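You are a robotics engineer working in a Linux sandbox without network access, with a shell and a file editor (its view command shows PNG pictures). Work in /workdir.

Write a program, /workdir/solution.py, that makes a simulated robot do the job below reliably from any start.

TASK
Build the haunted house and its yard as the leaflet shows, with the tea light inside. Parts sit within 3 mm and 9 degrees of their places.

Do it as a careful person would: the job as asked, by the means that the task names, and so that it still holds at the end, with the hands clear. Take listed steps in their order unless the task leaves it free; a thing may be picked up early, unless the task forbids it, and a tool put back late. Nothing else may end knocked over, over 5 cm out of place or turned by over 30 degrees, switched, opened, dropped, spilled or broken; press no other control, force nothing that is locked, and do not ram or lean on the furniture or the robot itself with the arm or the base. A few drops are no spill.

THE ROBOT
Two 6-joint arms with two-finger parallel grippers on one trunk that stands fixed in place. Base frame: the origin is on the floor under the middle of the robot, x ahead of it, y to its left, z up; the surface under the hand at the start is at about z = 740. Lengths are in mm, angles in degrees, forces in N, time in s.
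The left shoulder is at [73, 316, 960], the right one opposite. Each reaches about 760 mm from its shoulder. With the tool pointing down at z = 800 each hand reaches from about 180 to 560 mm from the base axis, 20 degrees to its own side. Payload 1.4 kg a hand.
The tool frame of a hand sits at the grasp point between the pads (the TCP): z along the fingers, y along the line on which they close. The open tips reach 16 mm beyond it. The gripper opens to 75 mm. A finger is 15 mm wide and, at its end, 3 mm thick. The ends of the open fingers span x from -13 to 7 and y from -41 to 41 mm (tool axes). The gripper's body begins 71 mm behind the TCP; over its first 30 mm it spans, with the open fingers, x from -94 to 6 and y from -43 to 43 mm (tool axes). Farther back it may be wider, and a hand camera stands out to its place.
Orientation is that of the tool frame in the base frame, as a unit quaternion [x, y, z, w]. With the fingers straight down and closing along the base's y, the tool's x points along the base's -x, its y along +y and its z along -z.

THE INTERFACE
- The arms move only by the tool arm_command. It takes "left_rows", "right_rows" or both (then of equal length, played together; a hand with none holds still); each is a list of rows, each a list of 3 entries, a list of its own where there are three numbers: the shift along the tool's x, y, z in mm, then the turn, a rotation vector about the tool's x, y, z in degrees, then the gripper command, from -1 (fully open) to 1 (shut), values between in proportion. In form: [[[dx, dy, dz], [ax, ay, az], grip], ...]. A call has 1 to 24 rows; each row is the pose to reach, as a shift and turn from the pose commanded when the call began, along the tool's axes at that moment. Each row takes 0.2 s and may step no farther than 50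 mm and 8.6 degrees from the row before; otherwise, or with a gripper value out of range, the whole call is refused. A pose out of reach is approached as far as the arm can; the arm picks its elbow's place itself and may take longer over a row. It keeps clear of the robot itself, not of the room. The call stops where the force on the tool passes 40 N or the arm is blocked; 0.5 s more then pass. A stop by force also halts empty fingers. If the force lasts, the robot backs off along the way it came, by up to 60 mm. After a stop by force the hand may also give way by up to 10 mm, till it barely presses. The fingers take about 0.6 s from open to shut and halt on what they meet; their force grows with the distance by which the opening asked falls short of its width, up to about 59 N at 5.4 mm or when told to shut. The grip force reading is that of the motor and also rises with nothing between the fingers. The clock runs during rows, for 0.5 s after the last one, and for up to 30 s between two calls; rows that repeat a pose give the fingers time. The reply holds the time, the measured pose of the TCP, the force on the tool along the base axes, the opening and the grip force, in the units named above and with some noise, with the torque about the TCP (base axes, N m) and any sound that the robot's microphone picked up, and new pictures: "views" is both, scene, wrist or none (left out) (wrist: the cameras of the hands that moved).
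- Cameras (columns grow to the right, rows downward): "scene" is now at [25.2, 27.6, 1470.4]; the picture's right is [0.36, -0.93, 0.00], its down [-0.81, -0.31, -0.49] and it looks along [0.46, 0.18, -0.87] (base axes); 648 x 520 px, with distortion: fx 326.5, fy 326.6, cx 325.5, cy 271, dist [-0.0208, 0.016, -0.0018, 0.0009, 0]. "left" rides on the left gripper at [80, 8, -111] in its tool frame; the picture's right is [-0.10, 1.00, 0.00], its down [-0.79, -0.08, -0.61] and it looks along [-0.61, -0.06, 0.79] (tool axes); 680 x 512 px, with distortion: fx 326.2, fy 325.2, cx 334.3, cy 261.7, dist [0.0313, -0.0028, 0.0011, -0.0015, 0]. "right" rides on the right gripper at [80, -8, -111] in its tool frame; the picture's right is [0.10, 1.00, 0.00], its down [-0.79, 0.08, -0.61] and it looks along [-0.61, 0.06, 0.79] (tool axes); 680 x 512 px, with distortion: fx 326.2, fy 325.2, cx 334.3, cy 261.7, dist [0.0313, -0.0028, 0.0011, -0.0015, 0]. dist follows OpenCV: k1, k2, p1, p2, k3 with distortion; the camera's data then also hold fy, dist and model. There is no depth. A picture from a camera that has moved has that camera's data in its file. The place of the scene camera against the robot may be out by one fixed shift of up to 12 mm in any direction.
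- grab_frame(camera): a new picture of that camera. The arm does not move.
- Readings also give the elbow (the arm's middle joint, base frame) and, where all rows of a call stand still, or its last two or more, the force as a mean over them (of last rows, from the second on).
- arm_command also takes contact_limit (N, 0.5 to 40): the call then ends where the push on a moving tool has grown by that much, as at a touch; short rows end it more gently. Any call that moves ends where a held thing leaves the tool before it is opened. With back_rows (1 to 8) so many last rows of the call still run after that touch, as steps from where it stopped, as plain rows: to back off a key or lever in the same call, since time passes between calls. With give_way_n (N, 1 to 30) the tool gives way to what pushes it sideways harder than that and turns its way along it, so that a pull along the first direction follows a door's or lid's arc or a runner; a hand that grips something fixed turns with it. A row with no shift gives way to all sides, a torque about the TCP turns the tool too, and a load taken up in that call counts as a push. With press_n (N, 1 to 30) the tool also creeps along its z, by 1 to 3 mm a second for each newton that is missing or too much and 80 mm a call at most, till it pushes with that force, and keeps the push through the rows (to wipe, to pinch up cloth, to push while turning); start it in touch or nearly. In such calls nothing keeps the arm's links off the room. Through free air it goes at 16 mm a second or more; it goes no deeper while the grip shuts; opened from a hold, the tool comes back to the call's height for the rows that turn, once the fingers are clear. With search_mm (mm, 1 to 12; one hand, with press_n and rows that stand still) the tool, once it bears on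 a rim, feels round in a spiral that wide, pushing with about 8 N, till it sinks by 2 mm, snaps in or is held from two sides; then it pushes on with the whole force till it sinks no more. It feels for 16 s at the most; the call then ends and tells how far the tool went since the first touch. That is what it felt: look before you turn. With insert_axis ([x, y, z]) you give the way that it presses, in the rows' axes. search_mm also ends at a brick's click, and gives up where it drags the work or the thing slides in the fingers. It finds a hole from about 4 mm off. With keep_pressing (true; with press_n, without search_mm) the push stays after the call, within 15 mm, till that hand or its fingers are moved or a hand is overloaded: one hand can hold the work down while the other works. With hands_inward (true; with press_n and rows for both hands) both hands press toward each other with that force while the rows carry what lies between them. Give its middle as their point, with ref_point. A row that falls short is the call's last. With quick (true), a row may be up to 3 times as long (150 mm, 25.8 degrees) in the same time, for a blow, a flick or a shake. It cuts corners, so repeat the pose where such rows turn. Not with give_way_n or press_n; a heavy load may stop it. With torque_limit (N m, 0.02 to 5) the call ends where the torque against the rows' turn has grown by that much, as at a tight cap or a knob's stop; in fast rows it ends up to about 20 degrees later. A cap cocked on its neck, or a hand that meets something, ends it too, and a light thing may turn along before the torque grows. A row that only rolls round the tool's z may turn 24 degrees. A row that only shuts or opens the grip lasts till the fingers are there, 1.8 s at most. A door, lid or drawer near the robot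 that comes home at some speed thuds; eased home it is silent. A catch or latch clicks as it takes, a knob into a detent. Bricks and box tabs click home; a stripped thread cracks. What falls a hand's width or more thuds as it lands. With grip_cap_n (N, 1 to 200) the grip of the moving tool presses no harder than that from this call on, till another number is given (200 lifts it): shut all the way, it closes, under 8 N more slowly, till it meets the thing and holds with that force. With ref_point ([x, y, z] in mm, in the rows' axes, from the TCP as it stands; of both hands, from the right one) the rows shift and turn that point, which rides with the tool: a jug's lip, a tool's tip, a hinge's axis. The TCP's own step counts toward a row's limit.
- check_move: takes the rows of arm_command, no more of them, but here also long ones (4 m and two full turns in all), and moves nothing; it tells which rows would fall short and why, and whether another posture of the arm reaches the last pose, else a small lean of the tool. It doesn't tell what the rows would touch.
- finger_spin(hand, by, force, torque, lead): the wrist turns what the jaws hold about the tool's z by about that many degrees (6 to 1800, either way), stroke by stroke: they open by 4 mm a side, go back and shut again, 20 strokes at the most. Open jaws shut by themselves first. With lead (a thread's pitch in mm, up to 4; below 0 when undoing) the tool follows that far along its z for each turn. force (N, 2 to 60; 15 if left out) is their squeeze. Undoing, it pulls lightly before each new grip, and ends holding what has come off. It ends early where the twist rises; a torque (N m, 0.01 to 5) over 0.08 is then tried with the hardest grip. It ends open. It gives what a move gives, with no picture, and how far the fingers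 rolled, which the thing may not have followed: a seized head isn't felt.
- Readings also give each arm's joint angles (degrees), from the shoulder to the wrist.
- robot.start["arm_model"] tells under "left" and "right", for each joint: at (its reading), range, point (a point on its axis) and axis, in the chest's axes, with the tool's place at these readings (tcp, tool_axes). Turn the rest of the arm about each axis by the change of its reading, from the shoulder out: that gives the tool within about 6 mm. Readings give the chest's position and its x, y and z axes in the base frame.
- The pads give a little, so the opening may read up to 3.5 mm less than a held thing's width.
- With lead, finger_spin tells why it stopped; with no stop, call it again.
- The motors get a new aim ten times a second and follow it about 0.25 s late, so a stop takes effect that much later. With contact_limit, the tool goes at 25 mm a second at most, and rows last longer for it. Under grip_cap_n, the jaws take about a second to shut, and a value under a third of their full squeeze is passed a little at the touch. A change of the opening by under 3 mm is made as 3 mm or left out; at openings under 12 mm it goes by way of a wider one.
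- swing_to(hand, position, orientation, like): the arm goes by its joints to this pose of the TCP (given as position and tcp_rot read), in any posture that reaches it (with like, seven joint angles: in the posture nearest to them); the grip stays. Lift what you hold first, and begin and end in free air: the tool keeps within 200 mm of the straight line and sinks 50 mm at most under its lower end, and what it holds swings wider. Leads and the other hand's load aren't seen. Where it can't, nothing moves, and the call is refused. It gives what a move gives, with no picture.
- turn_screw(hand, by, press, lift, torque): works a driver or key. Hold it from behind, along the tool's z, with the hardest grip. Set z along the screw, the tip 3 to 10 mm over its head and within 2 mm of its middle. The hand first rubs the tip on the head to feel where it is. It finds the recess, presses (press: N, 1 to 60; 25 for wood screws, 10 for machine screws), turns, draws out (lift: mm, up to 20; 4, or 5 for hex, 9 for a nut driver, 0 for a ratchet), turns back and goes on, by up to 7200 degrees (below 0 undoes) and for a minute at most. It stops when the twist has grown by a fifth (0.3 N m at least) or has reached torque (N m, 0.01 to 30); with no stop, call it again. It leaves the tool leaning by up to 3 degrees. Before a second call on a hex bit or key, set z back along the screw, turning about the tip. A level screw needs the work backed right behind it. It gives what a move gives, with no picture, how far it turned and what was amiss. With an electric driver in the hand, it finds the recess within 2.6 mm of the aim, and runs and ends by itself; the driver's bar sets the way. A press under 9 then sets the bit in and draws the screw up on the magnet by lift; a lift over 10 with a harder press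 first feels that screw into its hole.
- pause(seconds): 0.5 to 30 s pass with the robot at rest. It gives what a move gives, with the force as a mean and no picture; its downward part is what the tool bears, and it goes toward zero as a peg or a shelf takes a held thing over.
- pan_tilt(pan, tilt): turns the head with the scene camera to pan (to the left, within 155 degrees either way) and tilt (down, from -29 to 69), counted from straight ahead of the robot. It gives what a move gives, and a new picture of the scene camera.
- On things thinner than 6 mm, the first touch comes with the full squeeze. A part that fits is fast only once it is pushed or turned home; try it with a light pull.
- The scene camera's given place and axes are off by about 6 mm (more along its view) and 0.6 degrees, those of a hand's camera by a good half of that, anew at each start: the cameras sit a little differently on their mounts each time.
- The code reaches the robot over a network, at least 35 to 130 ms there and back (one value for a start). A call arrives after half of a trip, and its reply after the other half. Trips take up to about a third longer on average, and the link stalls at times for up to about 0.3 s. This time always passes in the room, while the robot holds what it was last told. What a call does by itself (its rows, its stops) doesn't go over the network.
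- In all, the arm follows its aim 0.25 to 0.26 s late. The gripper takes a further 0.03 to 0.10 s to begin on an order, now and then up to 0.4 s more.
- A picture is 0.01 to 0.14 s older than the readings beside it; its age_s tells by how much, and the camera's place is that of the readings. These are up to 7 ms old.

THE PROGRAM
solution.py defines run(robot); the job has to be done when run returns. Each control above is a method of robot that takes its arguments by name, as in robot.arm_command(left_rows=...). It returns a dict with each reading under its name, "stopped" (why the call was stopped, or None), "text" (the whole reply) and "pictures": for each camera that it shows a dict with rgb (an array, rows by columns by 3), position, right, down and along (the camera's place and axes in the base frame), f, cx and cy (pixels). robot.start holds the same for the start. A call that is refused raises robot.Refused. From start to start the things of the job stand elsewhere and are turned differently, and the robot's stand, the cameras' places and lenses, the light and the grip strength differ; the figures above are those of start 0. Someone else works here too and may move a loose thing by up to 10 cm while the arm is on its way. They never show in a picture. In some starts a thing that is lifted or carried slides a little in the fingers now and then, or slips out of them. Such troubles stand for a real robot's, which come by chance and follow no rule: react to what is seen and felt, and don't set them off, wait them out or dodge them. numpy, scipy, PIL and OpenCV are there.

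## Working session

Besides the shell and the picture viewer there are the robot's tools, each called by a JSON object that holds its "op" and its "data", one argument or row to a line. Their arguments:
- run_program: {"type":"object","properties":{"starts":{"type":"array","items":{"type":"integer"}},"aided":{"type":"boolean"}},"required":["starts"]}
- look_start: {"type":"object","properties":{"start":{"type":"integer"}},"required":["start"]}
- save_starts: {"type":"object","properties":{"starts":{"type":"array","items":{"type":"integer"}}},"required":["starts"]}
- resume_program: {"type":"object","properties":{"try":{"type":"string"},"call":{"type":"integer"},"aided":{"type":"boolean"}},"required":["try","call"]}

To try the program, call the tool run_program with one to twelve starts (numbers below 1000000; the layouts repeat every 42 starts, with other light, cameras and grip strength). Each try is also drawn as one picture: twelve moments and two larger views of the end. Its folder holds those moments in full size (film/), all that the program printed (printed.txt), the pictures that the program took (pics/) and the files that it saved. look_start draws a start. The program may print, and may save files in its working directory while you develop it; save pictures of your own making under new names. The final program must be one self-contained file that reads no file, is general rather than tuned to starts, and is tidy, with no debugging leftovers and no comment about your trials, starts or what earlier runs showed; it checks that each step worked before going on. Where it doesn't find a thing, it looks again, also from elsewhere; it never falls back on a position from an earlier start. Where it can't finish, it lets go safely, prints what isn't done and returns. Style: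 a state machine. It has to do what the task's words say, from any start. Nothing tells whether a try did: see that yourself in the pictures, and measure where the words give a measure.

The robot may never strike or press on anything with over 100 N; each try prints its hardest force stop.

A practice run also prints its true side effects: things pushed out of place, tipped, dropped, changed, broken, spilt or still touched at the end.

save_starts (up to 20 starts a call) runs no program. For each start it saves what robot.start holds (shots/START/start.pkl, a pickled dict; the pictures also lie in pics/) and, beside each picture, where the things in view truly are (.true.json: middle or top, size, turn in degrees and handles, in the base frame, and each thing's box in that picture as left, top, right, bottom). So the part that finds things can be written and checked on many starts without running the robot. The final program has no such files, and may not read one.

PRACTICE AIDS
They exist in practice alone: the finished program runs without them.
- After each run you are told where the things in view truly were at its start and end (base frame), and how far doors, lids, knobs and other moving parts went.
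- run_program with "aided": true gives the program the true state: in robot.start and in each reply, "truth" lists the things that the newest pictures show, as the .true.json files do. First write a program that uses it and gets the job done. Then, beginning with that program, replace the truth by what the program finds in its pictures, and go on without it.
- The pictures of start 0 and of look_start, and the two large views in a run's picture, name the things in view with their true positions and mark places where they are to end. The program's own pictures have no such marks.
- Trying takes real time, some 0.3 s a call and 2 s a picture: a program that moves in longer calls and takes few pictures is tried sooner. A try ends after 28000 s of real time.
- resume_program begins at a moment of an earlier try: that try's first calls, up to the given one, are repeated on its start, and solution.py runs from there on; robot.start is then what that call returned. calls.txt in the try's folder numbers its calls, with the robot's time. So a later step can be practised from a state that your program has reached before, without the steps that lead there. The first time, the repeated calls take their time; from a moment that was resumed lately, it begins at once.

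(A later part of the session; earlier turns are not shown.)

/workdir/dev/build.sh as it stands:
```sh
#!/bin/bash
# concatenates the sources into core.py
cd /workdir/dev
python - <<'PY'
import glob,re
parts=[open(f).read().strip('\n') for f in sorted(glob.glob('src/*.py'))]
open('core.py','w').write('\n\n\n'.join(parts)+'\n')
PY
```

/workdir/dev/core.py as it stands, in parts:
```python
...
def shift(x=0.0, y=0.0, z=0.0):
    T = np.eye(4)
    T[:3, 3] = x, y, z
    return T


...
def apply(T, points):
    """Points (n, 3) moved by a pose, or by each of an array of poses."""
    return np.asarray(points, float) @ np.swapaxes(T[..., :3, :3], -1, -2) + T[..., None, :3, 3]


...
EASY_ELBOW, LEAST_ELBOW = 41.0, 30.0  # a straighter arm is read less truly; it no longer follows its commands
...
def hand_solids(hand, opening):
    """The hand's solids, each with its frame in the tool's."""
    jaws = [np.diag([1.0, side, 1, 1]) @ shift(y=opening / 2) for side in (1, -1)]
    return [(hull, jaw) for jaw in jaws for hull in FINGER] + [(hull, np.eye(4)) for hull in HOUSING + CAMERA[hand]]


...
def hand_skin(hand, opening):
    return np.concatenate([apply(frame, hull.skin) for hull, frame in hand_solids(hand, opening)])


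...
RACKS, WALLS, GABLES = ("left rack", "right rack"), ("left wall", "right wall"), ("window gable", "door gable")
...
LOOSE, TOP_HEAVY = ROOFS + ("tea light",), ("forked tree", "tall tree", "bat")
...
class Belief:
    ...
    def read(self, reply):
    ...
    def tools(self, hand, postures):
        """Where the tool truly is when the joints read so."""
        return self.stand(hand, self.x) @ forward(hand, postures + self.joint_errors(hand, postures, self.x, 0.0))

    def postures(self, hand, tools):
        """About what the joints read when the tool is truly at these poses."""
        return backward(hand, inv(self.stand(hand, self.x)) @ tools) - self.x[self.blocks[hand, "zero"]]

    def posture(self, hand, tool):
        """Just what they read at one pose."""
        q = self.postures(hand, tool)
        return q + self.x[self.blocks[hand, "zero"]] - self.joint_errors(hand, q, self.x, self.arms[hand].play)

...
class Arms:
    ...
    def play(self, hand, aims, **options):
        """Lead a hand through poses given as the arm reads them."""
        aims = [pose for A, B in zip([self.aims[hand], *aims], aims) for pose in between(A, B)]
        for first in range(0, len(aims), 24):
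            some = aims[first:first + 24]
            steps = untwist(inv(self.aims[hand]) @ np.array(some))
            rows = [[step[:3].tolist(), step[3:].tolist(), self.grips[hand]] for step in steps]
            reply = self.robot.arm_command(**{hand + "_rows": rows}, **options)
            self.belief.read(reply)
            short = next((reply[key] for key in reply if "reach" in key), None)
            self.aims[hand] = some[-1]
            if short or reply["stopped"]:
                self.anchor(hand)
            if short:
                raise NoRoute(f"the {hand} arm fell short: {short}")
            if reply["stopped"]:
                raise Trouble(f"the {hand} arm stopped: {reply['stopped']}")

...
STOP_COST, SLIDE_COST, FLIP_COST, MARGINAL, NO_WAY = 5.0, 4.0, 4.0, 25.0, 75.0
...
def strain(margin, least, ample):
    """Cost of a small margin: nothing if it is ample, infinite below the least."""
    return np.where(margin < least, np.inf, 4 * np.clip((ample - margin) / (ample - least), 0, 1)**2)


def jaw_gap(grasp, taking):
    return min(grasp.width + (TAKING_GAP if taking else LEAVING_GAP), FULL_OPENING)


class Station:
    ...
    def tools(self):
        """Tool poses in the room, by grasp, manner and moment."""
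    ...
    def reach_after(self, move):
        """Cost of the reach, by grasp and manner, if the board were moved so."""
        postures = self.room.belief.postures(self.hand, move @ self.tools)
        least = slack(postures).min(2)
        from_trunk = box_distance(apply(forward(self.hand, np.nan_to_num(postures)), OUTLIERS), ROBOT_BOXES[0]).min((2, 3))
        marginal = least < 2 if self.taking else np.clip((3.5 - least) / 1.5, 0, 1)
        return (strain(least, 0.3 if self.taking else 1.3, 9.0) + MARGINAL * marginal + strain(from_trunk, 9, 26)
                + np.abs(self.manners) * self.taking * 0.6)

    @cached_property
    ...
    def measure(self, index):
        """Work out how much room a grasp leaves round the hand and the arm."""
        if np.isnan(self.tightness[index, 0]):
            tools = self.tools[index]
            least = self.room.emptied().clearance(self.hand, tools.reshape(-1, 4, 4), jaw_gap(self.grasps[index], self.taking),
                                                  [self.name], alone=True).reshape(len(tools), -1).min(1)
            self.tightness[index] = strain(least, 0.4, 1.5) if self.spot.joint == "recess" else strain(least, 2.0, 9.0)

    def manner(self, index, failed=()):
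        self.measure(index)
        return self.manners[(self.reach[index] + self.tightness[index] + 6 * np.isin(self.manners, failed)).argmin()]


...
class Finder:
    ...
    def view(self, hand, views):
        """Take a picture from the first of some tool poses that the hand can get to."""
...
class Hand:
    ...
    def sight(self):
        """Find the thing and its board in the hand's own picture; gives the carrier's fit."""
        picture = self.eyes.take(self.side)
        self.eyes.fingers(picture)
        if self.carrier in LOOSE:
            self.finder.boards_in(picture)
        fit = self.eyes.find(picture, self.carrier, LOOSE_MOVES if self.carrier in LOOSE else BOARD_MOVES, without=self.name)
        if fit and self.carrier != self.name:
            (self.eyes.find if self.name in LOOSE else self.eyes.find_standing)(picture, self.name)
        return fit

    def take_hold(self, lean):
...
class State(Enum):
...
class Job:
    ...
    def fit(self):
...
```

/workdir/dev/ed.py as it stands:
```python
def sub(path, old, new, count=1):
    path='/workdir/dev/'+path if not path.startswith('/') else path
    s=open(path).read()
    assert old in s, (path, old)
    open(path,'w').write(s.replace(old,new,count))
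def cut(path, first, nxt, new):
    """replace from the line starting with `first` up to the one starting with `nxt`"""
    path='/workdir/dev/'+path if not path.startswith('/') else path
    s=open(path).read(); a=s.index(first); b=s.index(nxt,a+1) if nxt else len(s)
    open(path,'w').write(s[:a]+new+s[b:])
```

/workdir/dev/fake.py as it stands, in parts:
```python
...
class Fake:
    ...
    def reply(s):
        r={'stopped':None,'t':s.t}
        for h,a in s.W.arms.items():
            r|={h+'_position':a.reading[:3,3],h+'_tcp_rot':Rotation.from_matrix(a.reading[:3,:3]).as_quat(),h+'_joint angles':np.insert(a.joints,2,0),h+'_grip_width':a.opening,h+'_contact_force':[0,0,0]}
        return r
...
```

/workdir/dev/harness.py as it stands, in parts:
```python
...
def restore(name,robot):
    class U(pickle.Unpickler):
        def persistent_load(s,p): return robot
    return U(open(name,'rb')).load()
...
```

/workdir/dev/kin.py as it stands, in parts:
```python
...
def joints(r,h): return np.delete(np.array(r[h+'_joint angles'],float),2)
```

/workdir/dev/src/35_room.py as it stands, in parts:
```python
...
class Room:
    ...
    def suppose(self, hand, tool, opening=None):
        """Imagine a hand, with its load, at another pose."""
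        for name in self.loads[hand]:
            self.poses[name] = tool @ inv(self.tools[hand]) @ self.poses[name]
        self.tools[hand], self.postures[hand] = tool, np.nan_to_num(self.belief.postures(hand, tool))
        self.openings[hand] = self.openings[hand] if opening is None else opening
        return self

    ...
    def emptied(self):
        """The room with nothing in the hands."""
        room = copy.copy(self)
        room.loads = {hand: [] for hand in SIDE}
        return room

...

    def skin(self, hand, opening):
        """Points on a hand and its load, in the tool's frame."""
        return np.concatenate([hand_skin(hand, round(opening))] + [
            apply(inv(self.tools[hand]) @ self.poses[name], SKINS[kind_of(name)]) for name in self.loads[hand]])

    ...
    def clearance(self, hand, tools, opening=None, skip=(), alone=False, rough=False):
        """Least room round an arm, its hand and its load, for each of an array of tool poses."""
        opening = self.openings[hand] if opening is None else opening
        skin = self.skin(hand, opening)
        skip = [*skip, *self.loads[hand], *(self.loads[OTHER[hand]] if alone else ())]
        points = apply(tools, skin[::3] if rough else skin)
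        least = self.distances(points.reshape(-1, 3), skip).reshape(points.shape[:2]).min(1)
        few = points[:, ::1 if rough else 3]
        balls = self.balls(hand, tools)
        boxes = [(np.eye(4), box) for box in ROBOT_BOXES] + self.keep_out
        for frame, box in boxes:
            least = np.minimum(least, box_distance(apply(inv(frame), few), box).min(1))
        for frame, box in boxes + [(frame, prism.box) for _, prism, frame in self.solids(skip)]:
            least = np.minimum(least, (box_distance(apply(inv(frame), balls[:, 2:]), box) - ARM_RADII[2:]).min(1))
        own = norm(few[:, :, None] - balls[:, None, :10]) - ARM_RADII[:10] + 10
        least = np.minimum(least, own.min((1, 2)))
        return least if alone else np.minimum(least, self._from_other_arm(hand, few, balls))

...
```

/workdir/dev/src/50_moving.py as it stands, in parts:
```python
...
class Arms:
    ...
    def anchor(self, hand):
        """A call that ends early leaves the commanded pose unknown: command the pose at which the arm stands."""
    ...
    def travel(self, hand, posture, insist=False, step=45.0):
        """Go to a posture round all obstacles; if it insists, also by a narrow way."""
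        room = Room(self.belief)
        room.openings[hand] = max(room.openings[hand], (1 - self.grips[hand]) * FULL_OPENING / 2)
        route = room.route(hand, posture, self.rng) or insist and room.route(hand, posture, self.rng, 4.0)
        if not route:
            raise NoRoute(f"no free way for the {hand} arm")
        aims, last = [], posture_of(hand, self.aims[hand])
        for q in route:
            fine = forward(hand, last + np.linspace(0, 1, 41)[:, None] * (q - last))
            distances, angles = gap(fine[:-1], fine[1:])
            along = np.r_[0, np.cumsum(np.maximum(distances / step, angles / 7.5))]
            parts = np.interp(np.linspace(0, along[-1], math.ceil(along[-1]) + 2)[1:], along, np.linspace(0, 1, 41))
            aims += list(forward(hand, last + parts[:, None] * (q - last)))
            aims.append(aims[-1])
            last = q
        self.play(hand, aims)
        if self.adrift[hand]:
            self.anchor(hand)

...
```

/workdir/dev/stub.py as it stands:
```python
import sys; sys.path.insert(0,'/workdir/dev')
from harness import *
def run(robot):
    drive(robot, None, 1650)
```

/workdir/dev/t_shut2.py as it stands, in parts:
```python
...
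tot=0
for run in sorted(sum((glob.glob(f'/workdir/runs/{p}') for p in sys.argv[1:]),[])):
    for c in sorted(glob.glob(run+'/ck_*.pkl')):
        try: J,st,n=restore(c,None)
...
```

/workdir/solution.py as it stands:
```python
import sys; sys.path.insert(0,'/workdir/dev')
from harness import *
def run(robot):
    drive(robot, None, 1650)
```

View /workdir/tmp/g0.png

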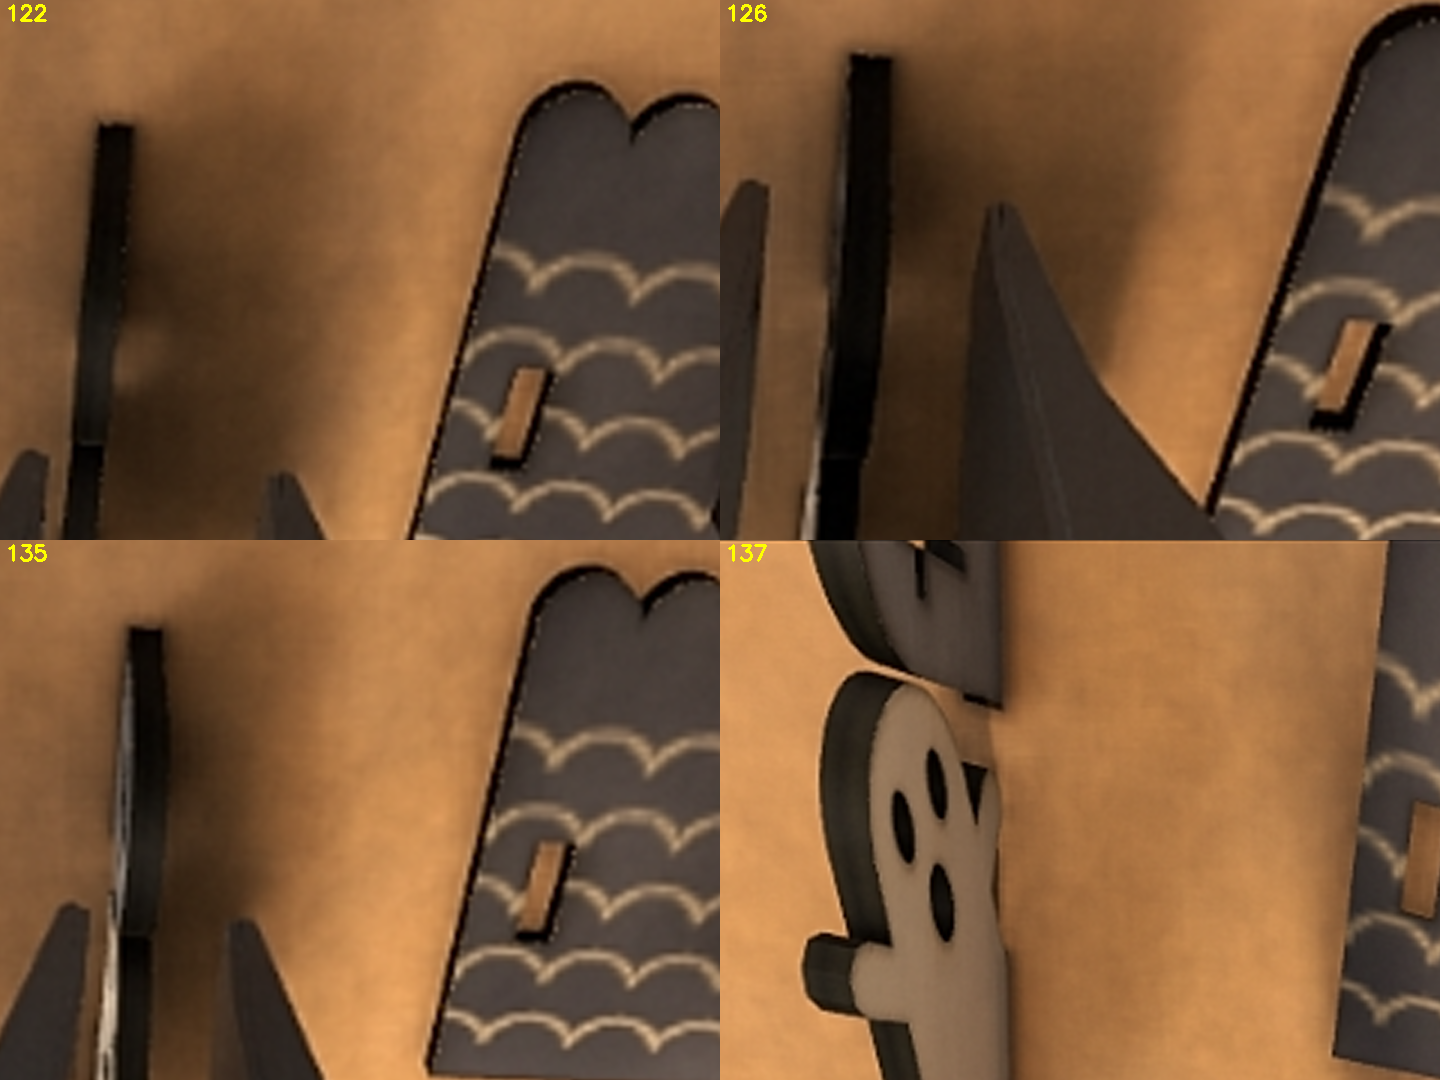

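```bash
cd /workdir/dev; sed -n 70,96p src/25_bodies.py; grep -n "hand_skin\|\.skin(\|\.route(\|clearance(" src/*.py | cut -c1-170; for r in 730 717 748; do echo == $r; grep -n -B7 "PRINT pick" /workdir/runs/050_start$r/log.txt | grep -v "(" | cut -c1-130 | head -24; done
```

```text
           Hull([(x, y, z) for x, y in circle(-44, 0, 36, 8) for z in (-175, -101)], 20)]
CAMERA_BOX = block((-15, 15), (-15, 15), (-28, 2))
CAMERA = {hand: [Hull(apply(camera_mount(hand), CAMERA_BOX), 12),
                 Hull(block((-10,), (-6, 8), (-140, -124)) + list(apply(camera_mount(hand), block((-8, 8), (-8, 8), (-14,)))), 16)]
          for hand in SIDE}


def hand_solids(hand, opening):
    """The hand's solids, each with its frame in the tool's."""
    jaws = [np.diag([1.0, side, 1, 1]) @ shift(y=opening / 2) for side in (1, -1)]
    return [(hull, jaw) for jaw in jaws for hull in FINGER] + [(hull, np.eye(4)) for hull in HOUSING + CAMERA[hand]]


@lru_cache(maxsize=64)
def hand_skin(hand, opening):
    return np.concatenate([apply(frame, hull.skin) for hull, frame in hand_solids(hand, opening)])


ARM_BALLS = ([(1, (0, 0, z), 42) for z in (0, 55, 110, 165, 215)] + [(2, (0, 0, 0), 55), (2, (-55, 0, 15), 55)]
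             + [(2, (-60, 0, z), 42) for z in (70, 115, 160, 200)]
             + [(3, (0, 0, 0), 48), (3, (0, 0, 36), 48), (3, (-58, 0, 70), 44), (4, (0, 0, 0), 42)])  # link, middle, radius
ARM_RADII = np.array([radius for _, _, radius in ARM_BALLS], float)
ARM_BERTHS = ARM_RADII + ([0] * 5 + [30] * 2 + [12] * 4 + [0] * 4)  # the robot keeps the other arm well off an elbow


def arm_balls(frames):
    return np.stack([apply(frames[link], [point])[..., 0, :] for link, point, _ in ARM_BALLS], -2)
src/25_bodies.py:84:def hand_skin(hand, opening):
src/28_kit.py:100:            if prism.distance(apply(inv(prism.frame) @ grasp.pose, hand_skin("left", width + 9))).min() > 2]
src/35_room.py:80:        return np.concatenate([hand_skin(hand, round(opening))] + [
src/35_room.py:86:    def clearance(self, hand, tools, opening=None, skip=(), alone=False, rough=False):
src/35_room.py:89:        skin = self.skin(hand, opening)
src/35_room.py:105:        return self._from_other_arm(hand, apply(tools, self.skin(hand, self.openings[hand])[::3]), self.balls(hand, tools))
src/35_room.py:149:        at_ends = self.clearance(hand, tools)
src/35_room.py:155:            return all((self.clearance(hand, way[k::3]) >= need[k::3]).all() for k in range(min(3, count)))
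src/35_room.py:169:            nodes += list(more[self.clearance(hand, self.belief.tools(hand, more)) > margin][:8])
src/45_eyes.py:139:                free += list(batch[room.clearance(hand, tools[batch], alone=alone, rough=True) > 20])
src/50_moving.py:89:        route = room.route(hand, posture, self.rng) or insist and room.route(hand, posture, self.rng, 4.0)
src/60_planning.py:81:            least = self.room.emptied().clearance(self.hand, tools.reshape(-1, 4, 4), jaw_gap(self.grasps[index], self.taking),
src/65_finding.py:130:            picture = self.view(hand, tools[Room(self.belief).clearance(hand, tools, alone=True, rough=True) > 27])
src/70_skills.py:52:                free = room.clearance(self.side, passed, opening, alone=True)
src/70_skills.py:155:        self.arms.slide(self.side, tools[np.argmax(Room(self.belief).clearance(self.side, tools) < 2)])
== 730
528- 229.7 #151   at tea light [529.0 96.3 743.8] yaw 49.5 tilt 0.5
529- 229.7 #151 PLAN window gable cpu 41
530- 229.7 #151   hop window gable left grasp 2 cost 1.8 to place
531- 229.7 #151 PICK window gable cpu 41
532- 234.1 #152     l travel<go rows 12 lag [-0.8 1.8 -2.4] w 21.3 F [-0.9 -0.3 0.7] 
534- 234.1 #153       l fingers: NO sh 0.47 am 40 su 0 d [0.0 0.0 -0.0 -0.0 -0.0 -0.0]
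535: 234.1 #153 PRINT pick: the base is not where it was
== 717
740- 344.6 #200   at tea light [544.3 108.3 743.8] yaw 49.4 tilt 0.4
741- 344.6 #200 PLAN window gable cpu 88
742- 344.6 #200   hop window gable left grasp 0 cost 2.4 to place
743- 344.6 #200 PICK window gable cpu 88
744- 349.5 #201     l travel<go rows 14 lag [-1.4 -0.7 -3.2] w 21.0 F [0.2 0.0 1.2] 
746- 349.5 #202       l fingers: NO sh 0.47 am 42 su 0 d [0.0 0.0 -0.0 0.0 -0.0 0.0]
747: 349.5 #202 PRINT pick: the base is not where it was
--
788- 357.8 #206   at tea light [544.0 107.5 743.9] yaw 49.3 tilt 0.4
789- 357.8 #206 PLAN window gable cpu 93
790- 357.8 #206   hop window gable left grasp 2 cost 3.5 to place
791- 357.8 #206 PICK window gable cpu 94
792- 367.4 #207     l travel<go rows 20 lag [-3.5 -0.7 0.6] w 21.0 F [0.2 -0.6 0.6] 
794- 367.4 #208       l fingers: ok sh 0.75 am 67 su 0 d [0.0 -0.0 -0.0 0.0 -0.0 0.0]
795: 367.4 #208 PRINT pick: the base is not where it was
== 748
502- 219.6 #139   at tea light [519.7 76.7 743.9] yaw 132.4 tilt 0.0
503- 219.6 #139 PLAN window gable cpu 39
504- 219.6 #139   hop window gable left grasp 0 cost 2.4 to place
505- 219.6 #139 PICK window gable cpu 40
506- 225.2 #140     l travel<go rows 16 lag [1.3 0.2 -3.1] w 21.1 F [0.7 0.5 1.1] 
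508- 225.2 #141       l fingers: ok sh 0.51 am 46 su 0 d [0.0 0.0 -0.0 0.0 -0.0 0.0]
509: 225.2 #141 PRINT pick: the base is not where it was
```

```bash
cd /workdir/dev; cp -r src src_bak_050; mkdir -p /tmp/old; cp core.py /tmp/old/core.py; cat > /tmp/e.py <<'E'
from ed import sub
sub('src/25_bodies.py','''def hand_solids(hand, opening):
    """The hand's solids, each with its frame in the tool's."""
    jaws = [np.diag([1.0, side, 1, 1]) @ shift(y=opening / 2) for side in (1, -1)]''','''def hand_solids(hand, *openings):
    """The hand's solids, each with its frame in the tool's; the fingers once for each opening."""
    jaws = [np.diag([1.0, side, 1, 1]) @ shift(y=opening / 2) for opening in openings for side in (1, -1)]''')
sub('src/25_bodies.py','''def hand_skin(hand, opening):
    return np.concatenate([apply(frame, hull.skin) for hull, frame in hand_solids(hand, opening)])''','''def hand_skin(hand, *openings):
    return np.concatenate([apply(frame, hull.skin) for hull, frame in hand_solids(hand, *openings)])''')
sub('src/35_room.py','''    def skin(self, hand, opening):
        """Points on a hand and its load, in the tool's frame."""
        return np.concatenate([hand_skin(hand, round(opening))] + [''','''    def skin(self, hand, openings=()):
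        """Points on a hand and its load, in the tool's frame. If no openings are given, the jaws may close on the way."""
        return np.concatenate([hand_skin(hand, *map(round, openings or np.arange(self.openings[hand], -2, -27)))] + [''')
sub('src/35_room.py','''    def clearance(self, hand, tools, opening=None, skip=(), alone=False, rough=False):''','''    def clearance(self, hand, tools, openings=(), skip=(), alone=False, rough=False):''')
sub('src/35_room.py','''        opening = self.openings[hand] if opening is None else opening
        skin = self.skin(hand, opening)
''','''        skin = self.skin(hand, openings)
''')
sub('src/35_room.py','self.skin(hand, self.openings[hand])[::3]','self.skin(hand)[::3]')
sub('src/70_skills.py','room.clearance(self.side, passed, opening, alone=True)','room.clearance(self.side, passed, [opening], alone=True)')
sub('src/60_planning.py','''            tools = self.tools[index]
            least = self.room.emptied().clearance(self.hand, tools.reshape(-1, 4, 4), jaw_gap(self.grasps[index], self.taking),
                                                  [self.name], alone=True).reshape(len(tools), -1).min(1)
''','''            tools, grasp = self.tools[index], self.grasps[index]
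            openings = [jaw_gap(grasp, self.taking)] + [grasp.width] * (self.spot.board in RACKS)  # there the plates stand in rows
            least = self.room.emptied().clearance(self.hand, tools.reshape(-1, 4, 4), openings, [self.name], alone=True)
            least = least.reshape(len(tools), -1).min(1)
''')
sub('src/60_planning.py','''        marginal = least < 2 if self.taking else np.clip((3.5 - least) / 1.5, 0, 1)
        return (strain(least, 0.3 if self.taking else 1.3, 9.0) + MARGINAL * marginal + strain(from_trunk, 9, 26)
                + np.abs(self.manners) * self.taking * 0.6)''','''        marginal = least < 2 if self.taking else np.clip((3.5 - least) / 1.5, 0, 1)
        stretch = np.clip(EASY_ELBOW - 2 - np.nan_to_num(postures[..., 2]).min(2), 0, 6)
        return (strain(least, 0.3 if self.taking else 1.3, 9.0) + MARGINAL * marginal + strain(from_trunk, 9, 26)
                + (0.6 * np.abs(self.manners) if self.taking else 1.5 * stretch))''')
sub('src/50_moving.py','''            self.aims[hand] = some[-1]
''','''            self.aims[hand] = some[-1]
            self.adrift[hand] |= self.belief.arms[hand].joints[2] < LEAST_ELBOW + 4  # it may have fallen short unnoticed
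''')
sub('src/70_skills.py','''        """Find the thing and its board in the hand's own picture; gives the carrier's fit."""''','''        """Find the thing and its board in the hand's own picture; gives the carrier's fit, or its own if that is out of view."""''')
sub('src/70_skills.py','''        if fit and self.carrier != self.name:
            (self.eyes.find if self.name in LOOSE else self.eyes.find_standing)(picture, self.name)
        return fit
''','''        if (fit or fit is None) and self.carrier != self.name:
            own = (self.eyes.find if self.name in LOOSE else self.eyes.find_standing)(picture, self.name)
            return fit or own
        return fit
''')
E
PYTHONPATH=. python3 /tmp/e.py && ./build.sh && python3 - <<'E'
from load import *
print(len(hand_skin('left',21)),len(hand_skin('left',75,48,21)))
E
grep -n "def suppose" -A8 src/35_room.py; grep -n "suppose(" src/*.py | cut -c1-140; cat plan.py | head -40; cat smoke.py | head -20
```

```text
843 1863
26:    def suppose(self, hand, tool, opening=None):
27-        """Imagine a hand, with its load, at another pose."""
28-        for name in self.loads[hand]:
29-            self.poses[name] = tool @ inv(self.tools[hand]) @ self.poses[name]
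30-        self.tools[hand], self.postures[hand] = tool, np.nan_to_num(self.belief.postures(hand, tool))
31-        self.openings[hand] = self.openings[hand] if opening is None else opening
32-        return self
33-
34-    def with_poses(self, poses):
src/35_room.py:26:    def suppose(self, hand, tool, opening=None):
src/45_eyes.py:142:            room.suppose(hand, tools[i])
src/50_moving.py:122:            room = Room(self.belief).suppose(other, self.belief.tools(other, aside))
src/70_skills.py:268:            if Room(self.belief).suppose(other, view).from_other_arm(self.side, busy).min() > 10:
"""planning only: pieces are teleported"""
from fake import *
def plan(k,seed=0,show=False):
    R=Fake(k,seed); J=R.job=Job(R); B=J.belief; W=R.W; B.x[:len(W.x)-W.x.size]=B.x[:0]
    for key in B.blocks:
        if isinstance(key,tuple): B.x[B.blocks[key]]=W.x[W.blocks[key]]
    for n in SEARCHES: B.put(n,None,W.pose(n),[1]*6)
    for h in SIDE: B.arms[h].joints=PARKED; B.arms[h].reading=forward(h,PARKED)
    J.finder.fence_in(); P=J.planner; t0=time.process_time(); notes=[]; b0=B.pose('base'); todo=list(J.todo)
    def do(h):
        sp=h.end.spot; J.spots[h.start.name]=sp
        if sp.joint=='flat': B.put(h.start.name,None,B.pose(sp.board)@h.end.pose,[1]*6); notes.append(f'@{sp.board[0]}{sp.place[0,3]:.0f},{sp.place[1,3]:.0f}')
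        else: B.put(h.start.name,sp.board,h.end.pose,[1]*6)
    def short(n): return ''.join(w[0] for w in n.split()[:-1])+n.split()[-1][:5]
    def arrange(todo):
        for _ in range(8):
            sl=P.rack_slide(todo,J.finder.front) or P.base_slide(todo,J.finder.front)
            if sl is None: break
            board,goal,hop=sl.board,sl.goal,P.handle(sl)
            for _ in range(3):
                for n in P.swept(sl): do(P.next_hop(n,[],aside=True)); notes.append('aside:'+short(n))
            d=goal[:2,3]-B.pose(board)[:2,3]; notes.append(f'{short(board)}({d[0]:.0f},{d[1]:.0f},{heading(inv(B.pose(board))@goal):.0f};{short(hop.start.name)}{hop.cost:.0f})')
            for n in Room(B).lying_on(board): B.put(n,None,goal@inv(B.pose(board))@B.pose(n),[1]*6)
            B.put(board,None,goal,[1]*6); P.slid[board]+=1
    try: arrange(todo)
    except Trouble as e: notes.append('FAIL '+str(e))
    t1=time.process_time()
    for j,name in enumerate(todo):
        again=False
        for i in range(5):
            try:
                o=P.in_the_way(name); h=P.next_hop(o or name,[],aside=bool(o)); do(h)
            except Trouble as e:
                if again: notes.append('FAIL:'+short(name)); break
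                again=True; notes.append('|')
                try: arrange(todo[j:])
                except Trouble as e: notes.append('FAIL '+str(e))
                continue
            if h.end.spot is LEAFLET[name]:
                if 4<h.start.grasps[h.index].width and name not in LOOSE: notes.append('E:'+short(name))
"""smoke.py K : runs /workdir/solution.py on the offline stand-in"""
import sys,os,shutil
k=int(sys.argv[1]); d=f'/tmp/smoke/start{k}'; shutil.rmtree(d,ignore_errors=True); os.makedirs(d)
sys.path[:0]=['/workdir/dev','/workdir']
import fake
os.chdir(d)
import solution, harness
R=fake.Fake(k)
class Proxy:
    def __getattr__(s,a): return harness.STATE[0] if a=='state' else getattr(harness.JOB[0],a)
R.job=Proxy()
solution.run(R)
print('t',round(R.t),'calls',R.calls,R.hits,R.events[:5])
```

```bash
cd /workdir/dev; cat > /tmp/e.py <<'E'
from ed import sub
sub('src/35_room.py','def suppose(self, hand, tool, opening=None):','def suppose(self, hand, tool):')
sub('src/35_room.py','''        self.openings[hand] = self.openings[hand] if opening is None else opening
''','')
E
PYTHONPATH=. python3 /tmp/e.py && ./build.sh; (timeout 560 python3 plan.py 5 8 3 16 24 19 37 29 38 34 21 36 28 > /tmp/p_new.txt 2>&1 &) ; (time timeout 500 python3 smoke.py 19) 2>&1 | tail -8 | cut -c1-200; sleep 100; cat /tmp/p_new.txt | cut -c1-250
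```

```text
                                            ~~~^^^^^^^^^^^^^^^^^^^^^^^^^^^^^^^^^^^^^^^^^^^^^^^^^^^^^^^^^^^^
TypeError: 'float' object is not iterable

t 66 calls 30 {} []

real	0m9.877s
user	0m9.482s
sys	0m0.091s
 5 base 450,129,-177 front 316 cpu 37+8 lrack(-39,0,-7;rwall1) base(-60,-20,0;base2) @b0,-62 stop:lrboard11 stop:lgrave14 E:lgrave lgrave=7 stop:rgrave7 stop:pumpk14 E:pumpk pumpk=8 stop:ghost6 stop:lfence6
 8 base 475,10,-90 front 290 cpu 4+4 stop:wgable7 @b0,-62 stop:lrboard9 stop:ftree5 stop:pumpk6 stop:ghost6
 3 base 503,67,-86 front 338 cpu 42+3 lrack(-39,-15,0;rwall1) @b55,-62 aside:tlight rrack(-22,0,-7;rgrave1) stop:wgable7 @b55,-62 stop:lrboard8 stop:ftree8 stop:pumpk5
16 base 496,60,-85 front 291 cpu 4+4 @b55,-62 stop:tlight8 stop:wgable7 @b55,-62 stop:lrboard8 stop:ftree7 stop:pumpk5
```

```bash
cd /workdir/dev; grep -n -B12 "TypeError" /tmp/smoke/start19/log.txt | cut -c1-200 | tail -16; grep -n "clearance(\|\.skin(" fake.py harness.py | cut -c1-220
```

```text
173-    try: return f(self,hand,aims,**k)
174-                ~^^^^^^^^^^^^^^^^^^^^
175-  File "/workdir/dev/core.py", line 1360, in play
176-    reply = self.robot.arm_command(**{hand + "_rows": rows}, **options)
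177-  File "/workdir/dev/harness.py", line 21, in g
178-    r=f(*a,**kw); s.n+=1; s.last=r; NOW[:]=r.get('t',NOW[0]),s.n; s.note(r)
179-  File "/workdir/dev/fake.py", line 75, in arm_command
180-    pts=apply(tools,R.skin(h,a.opening)).reshape(-1,3); d={n:R.distances(pts,[m for m in R.poses if m!=n]).min() for n in R.poses if n not in skip+R.loads[h]}
181-                    ~~~~~~^^^^^^^^^^^^^
182-  File "/workdir/dev/core.py", line 833, in skin
183-    return np.concatenate([hand_skin(hand, *map(round, openings or np.arange(self.openings[hand], -2, -27)))] + [
184-                                            ~~~^^^^^^^^^^^^^^^^^^^^^^^^^^^^^^^^^^^^^^^^^^^^^^^^^^^^^^^^^^^^
185:TypeError: 'float' object is not iterable
fake.py:73:            c=R.clearance(h,tools,skip=skip).min()
fake.py:75:                pts=apply(tools,R.skin(h,a.opening)).reshape(-1,3); d={n:R.distances(pts,[m for m in R.poses if m!=n]).min() for n in R.poses if n not in skip+R.loads[h]}
```

```bash
cd /workdir/dev; sed -i 's/c=R.clearance(h,tools,skip=skip)/c=R.clearance(h,tools,[a.opening],skip=skip)/; s/R.skin(h,a.opening)/R.skin(h,[a.opening])/' fake.py; (time timeout 560 python3 smoke.py 19) 2>&1 | tail -8 | cut -c1-300; cat /tmp/p_new.txt | cut -c1-250
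```

```text
    f=getattr(s._r,k)
AttributeError: 'Fake' object has no attribute 'swing_to'

t 442 calls 276 {'FIT tea light l fine tall tree': -1.9, 'RELEASE tea light l fine base': -6.0, 'RELEASE tea light l fine tall tree': -1.1} []

real	1m6.000s
user	1m4.458s
sys	0m0.155s
 5 base 450,129,-177 front 316 cpu 37+8 lrack(-39,0,-7;rwall1) base(-60,-20,0;base2) @b0,-62 stop:lrboard11 stop:lgrave14 E:lgrave lgrave=7 stop:rgrave7 stop:pumpk14 E:pumpk pumpk=8 stop:ghost6 stop:lfence6
 8 base 475,10,-90 front 290 cpu 4+4 stop:wgable7 @b0,-62 stop:lrboard9 stop:ftree5 stop:pumpk6 stop:ghost6
 3 base 503,67,-86 front 338 cpu 42+3 lrack(-39,-15,0;rwall1) @b55,-62 aside:tlight rrack(-22,0,-7;rgrave1) stop:wgable7 @b55,-62 stop:lrboard8 stop:ftree8 stop:pumpk5
16 base 496,60,-85 front 291 cpu 4+4 @b55,-62 stop:tlight8 stop:wgable7 @b55,-62 stop:lrboard8 stop:ftree7 stop:pumpk5
24 base 443,115,178 front 289 cpu 45+9 base(-90,0,-0;base2) @b55,-62 stop:lrboard10 stop:lgrave12 E:lgrave lgrave=6 stop:rgrave12 E:rgrave rgrave=7 stop:ghost7 lfence=6 | base(60,-20,-0;ghost2)
19 base 457,163,-94 front 286 cpu 4+3 E:ridge ridge=9 stop:ftree6 stop:pumpk5 stop:ghost5
```

```bash
cd /workdir/dev; sed -n 45,70p fake.py | cut -c1-200; grep -B8 Traceback /tmp/smoke/start19/log.txt | grep -v "(" | cut -c1-160; grep -E "hop|PRINT" /tmp/smoke/start19/log.txt | cut -c1-120
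```

```text
                if H.name=='tea light': e[3:]=0
                if norm(e[:3])<9 and norm(e[3:])<9:
                    n=s.held[h]=H.name; a.opening=H.grasp.width-.8
                    if state=='ARRANGE' and n!='base': n=s.held[h]=W.things[n].parent
                    if n in BOARDS:
                        for m in Room(W).lying_on(n): W.attach(m,n,[0]*6)
                    W.attach(n,h,[0]*6)
                else: s.events.append(f'missed {H.name} {e}')
            if n and g<1:
                s.held[h]=None; T=W.pose(n)
                if n in BOARDS:
                    W.put(n,None,flat(*T[:2,3],752,heading(T)),[0]*6)
                    for m in LOOSE:
                        if W.things[m].parent==n and s.job.spots[m].joint=='flat': W.attach(m,None,[0]*6)
                elif f is not None and state in('FIT','RELEASE'):
                    if n=='tea light': W.put(n,f.spot.board,f.pose,[0]*6)
                    else:
                        e=gap(W.pose(f.spot.board)@f.pose,T)
                        if e[0]>4 or e[1]>5: s.events.append(f'released off {n} {e}')
                        W.put(n,f.spot.board,f.pose,[0]*6)
                else: s.events.append(f'let go {n}'); W.attach(n,None,[0]*6)
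            if not s.held[h]: a.opening=want
            tools.append(W.pose(h))
        if tools and s.held[h] not in BOARDS:
            R=Room(W); tools=np.array(tools); fine=s.job.arms.fine
            if fine and s.held[h]: R.loads[h]=[]
 437.8 #275     offset forked tree [0.0 0.0]
 437.8 #275       r forked tree: ok sh 0.90 am 134 su 0 d [0.0 -0.0 -0.0 -0.0 0.0 -0.0]
 437.8 #275 EXAMINE tall tree cpu 64
 437.8 #275 PLAN tall tree cpu 64
 437.8 #275   hop tall tree left grasp 40 cost 1.2 to place
 437.8 #275 PICK tall tree cpu 64
 442.2 #276     l travel<travel rows 16 lag [-0.6 0.2 2.0] w 21.0 F [0.0 0.0 0.0] 
  56.4 #26   hop tea light left grasp 49 cost 4.1 to place
  93.0 #50   hop left wall left grasp 17 cost 4.0 to place
 135.6 #75   hop right wall left grasp 12 cost 0.0 to place
 170.7 #98   hop window gable left grasp 43 cost 1.6 to place
 210.2 #126   hop door gable left grasp 16 cost 0.0 to place
 256.8 #157   hop ridge left grasp 65 cost 8.9 to place
 287.2 #178   hop left roof board left grasp 32 cost 1.1 to place
 333.8 #208   hop right roof board right grasp 12 cost 1.2 to place
 363.8 #229   hop bat left grasp 15 cost 1.2 to place
 398.7 #251   hop forked tree left grasp 14 cost 7.9 to place
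 437.8 #275   hop tall tree left grasp 40 cost 1.2 to place
```

```bash
cd /workdir/dev; cat > /tmp/e.py <<'E'
from ed import sub
sub('src/50_moving.py','''        if self.adrift[hand]:
            self.anchor(hand)''','''        if self.adrift[hand] and posture[2] > EASY_ELBOW:
            self.anchor(hand)''')
E
PYTHONPATH=. python3 /tmp/e.py && ./build.sh; grep -n "    def \|^class" fake.py; sed -n 20,36p fake.py | cut -c1-220
```

```text
5:class Refused(Exception): pass
6:class Fake:
8:    def __init__(s,k,seed=0):
19:    def reply(s):
24:    def place(s,h,T):
28:    def arm_command(s,left_rows=None,right_rows=None,**o):
80:    def grab_frame(s,camera): s.t+=.15; s.calls+=1; s.pics+=1; return {'pictures':{camera:s.start['pictures'][camera]}}
81:    def pan_tilt(s,pan,tilt): s.t+=1.5; return s.grab_frame('scene')
        r={'stopped':None,'t':s.t}
        for h,a in s.W.arms.items():
            r|={h+'_position':a.reading[:3,3],h+'_tcp_rot':Rotation.from_matrix(a.reading[:3,:3]).as_quat(),h+'_joint angles':np.insert(a.joints,2,0),h+'_grip_width':a.opening,h+'_contact_force':[0,0,0]}
        return r
    def place(s,h,T):
        q=backward(h,T)
        if slack(q)<-1.5: return False
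        s.W.arms[h].reading,s.W.arms[h].joints=T,q; return True
    def arm_command(s,left_rows=None,right_rows=None,**o):
        h,rows=('left',left_rows) if left_rows else ('right',right_rows); W=s.W; c0=s.cmd[h]; a=W.arms[h]; last=c0; extra={}
        assert 1<=len(rows)<=24
        state=s.job.state.name; tools=[]
        for d,w,g in rows:
            T=c0@twist([*d,*w]); dd,aa=gap(last,T); assert dd<=50 and aa<=8.6 and -1<=g<=1,(dd,aa,g); last=T; s.cmd[h]=T
            qc=backward(h,T); q=np.clip(a.joints,qc-STICTION,qc+STICTION)
            if slack(qc)<-1.5 or not s.place(h,forward(h,q)): extra={'reach':'short'}; s.cmd[h]=a.reading; break
            n=s.held[h]; f=s.job.fitting
```

```bash
cd /workdir/dev; python3 - <<'E'
s=open('fake.py').read()
s=s.replace("    def pan_tilt(","""    def swing_to(s,hand,position,orientation,like):
        T=shift(*position); T[:3,:3]=Rotation.from_quat(orientation).as_matrix(); s.cmd[hand]=T; s.t+=.8; s.events.append('swing'); return s.reply()
    def pan_tilt(""")
open('fake.py','w').write(s)
E
(time timeout 560 python3 smoke.py 19) 2>&1 | tail -6 | cut -c1-400; cat /tmp/p_new.txt | cut -c1-250 | tail -7
```

```text
748 The haunted house and its yard are built.
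t 748 calls 483 {'FIT tea light l fine tall tree': -1.9, 'RELEASE tea light l fine base': -6.0, 'RELEASE tea light l fine tall tree': -1.1, 'RELEASE left fence r fine base': -4.7} ['swing']

real	1m41.689s
user	1m38.249s
sys	0m0.241s
37 base 491,167,-87 front 275 cpu 16+2 base(-120,-20,-10;base2) stop:pumpk5 stop:ghost5
29 base 491,109,-95 front 279 cpu 16+2 base(-90,0,0;base3) stop:pumpk5 stop:ghost6
38 base 508,-2,-89 front 278 cpu 24+4 base(-120,20,-10;base2) stop:ftree6 stop:pumpk5
34 base 471,51,-92 front 267 cpu 3+2 stop:wgable7 stop:ftree5 stop:pumpk5
21 base 455,167,-89 front 240 cpu 3+3 E:ridge ridge=6 stop:ftree8 stop:pumpk5
36 base 500,109,-89 front 286 cpu 17+3 @b55,-62 aside:rrboard base(-90,0,-0;base3) @r-75,-62 stop:lrboard8 stop:pumpk5 stop:ghost6
28 base 551,16,-96 front 339 cpu 43+4 lrack(-39,15,14;lwall1) base(-90,20,10;base3) @b55,-62 stop:lrboard8 stop:ftree5 stop:pumpk5 stop:ghost6
```

```bash
cd /workdir/dev; cat > t_shut3.py <<'E'
import sys,glob
from harness import *
tot=0
for run in sorted(sum((glob.glob(f'/workdir/runs/{p}') for p in sys.argv[1:]),[])):
    for c in sorted(glob.glob(run+'/ck_*.pkl'))[:8]:
        try: J,st,n=restore(c,None)
        except Exception as e: continue
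        if st is not State.CARRY or J.hop.end.spot.joint!='recess': continue
        tot+=1; S=J.hop.end
        g=S.grasps[J.hop.index]; m=S.manners.index(S.manner(J.hop.index)); tools=S.tools[J.hop.index][m]
        a=S.room.emptied().clearance(S.hand,tools,[jaw_gap(g,S.taking)],[S.name,'base'],alone=True).min()
        if a<12: print(run[-12:],n,'grasp',J.hop.index,'others %.1f'%a)
print(tot)
E
timeout 500 python3 t_shut3.py '050*' '049*' '047*' '04[3-6]*' | tail -40
```

```text
37
```

```bash
cd /workdir; sed -i 's/1650/2400/' solution.py dev/stub.py; cat solution.py; pgrep -fa "plan.py|smoke"
```

```text
import sys; sys.path.insert(0,'/workdir/dev')
from harness import *
def run(robot):
    drive(robot, None, 2400)
```

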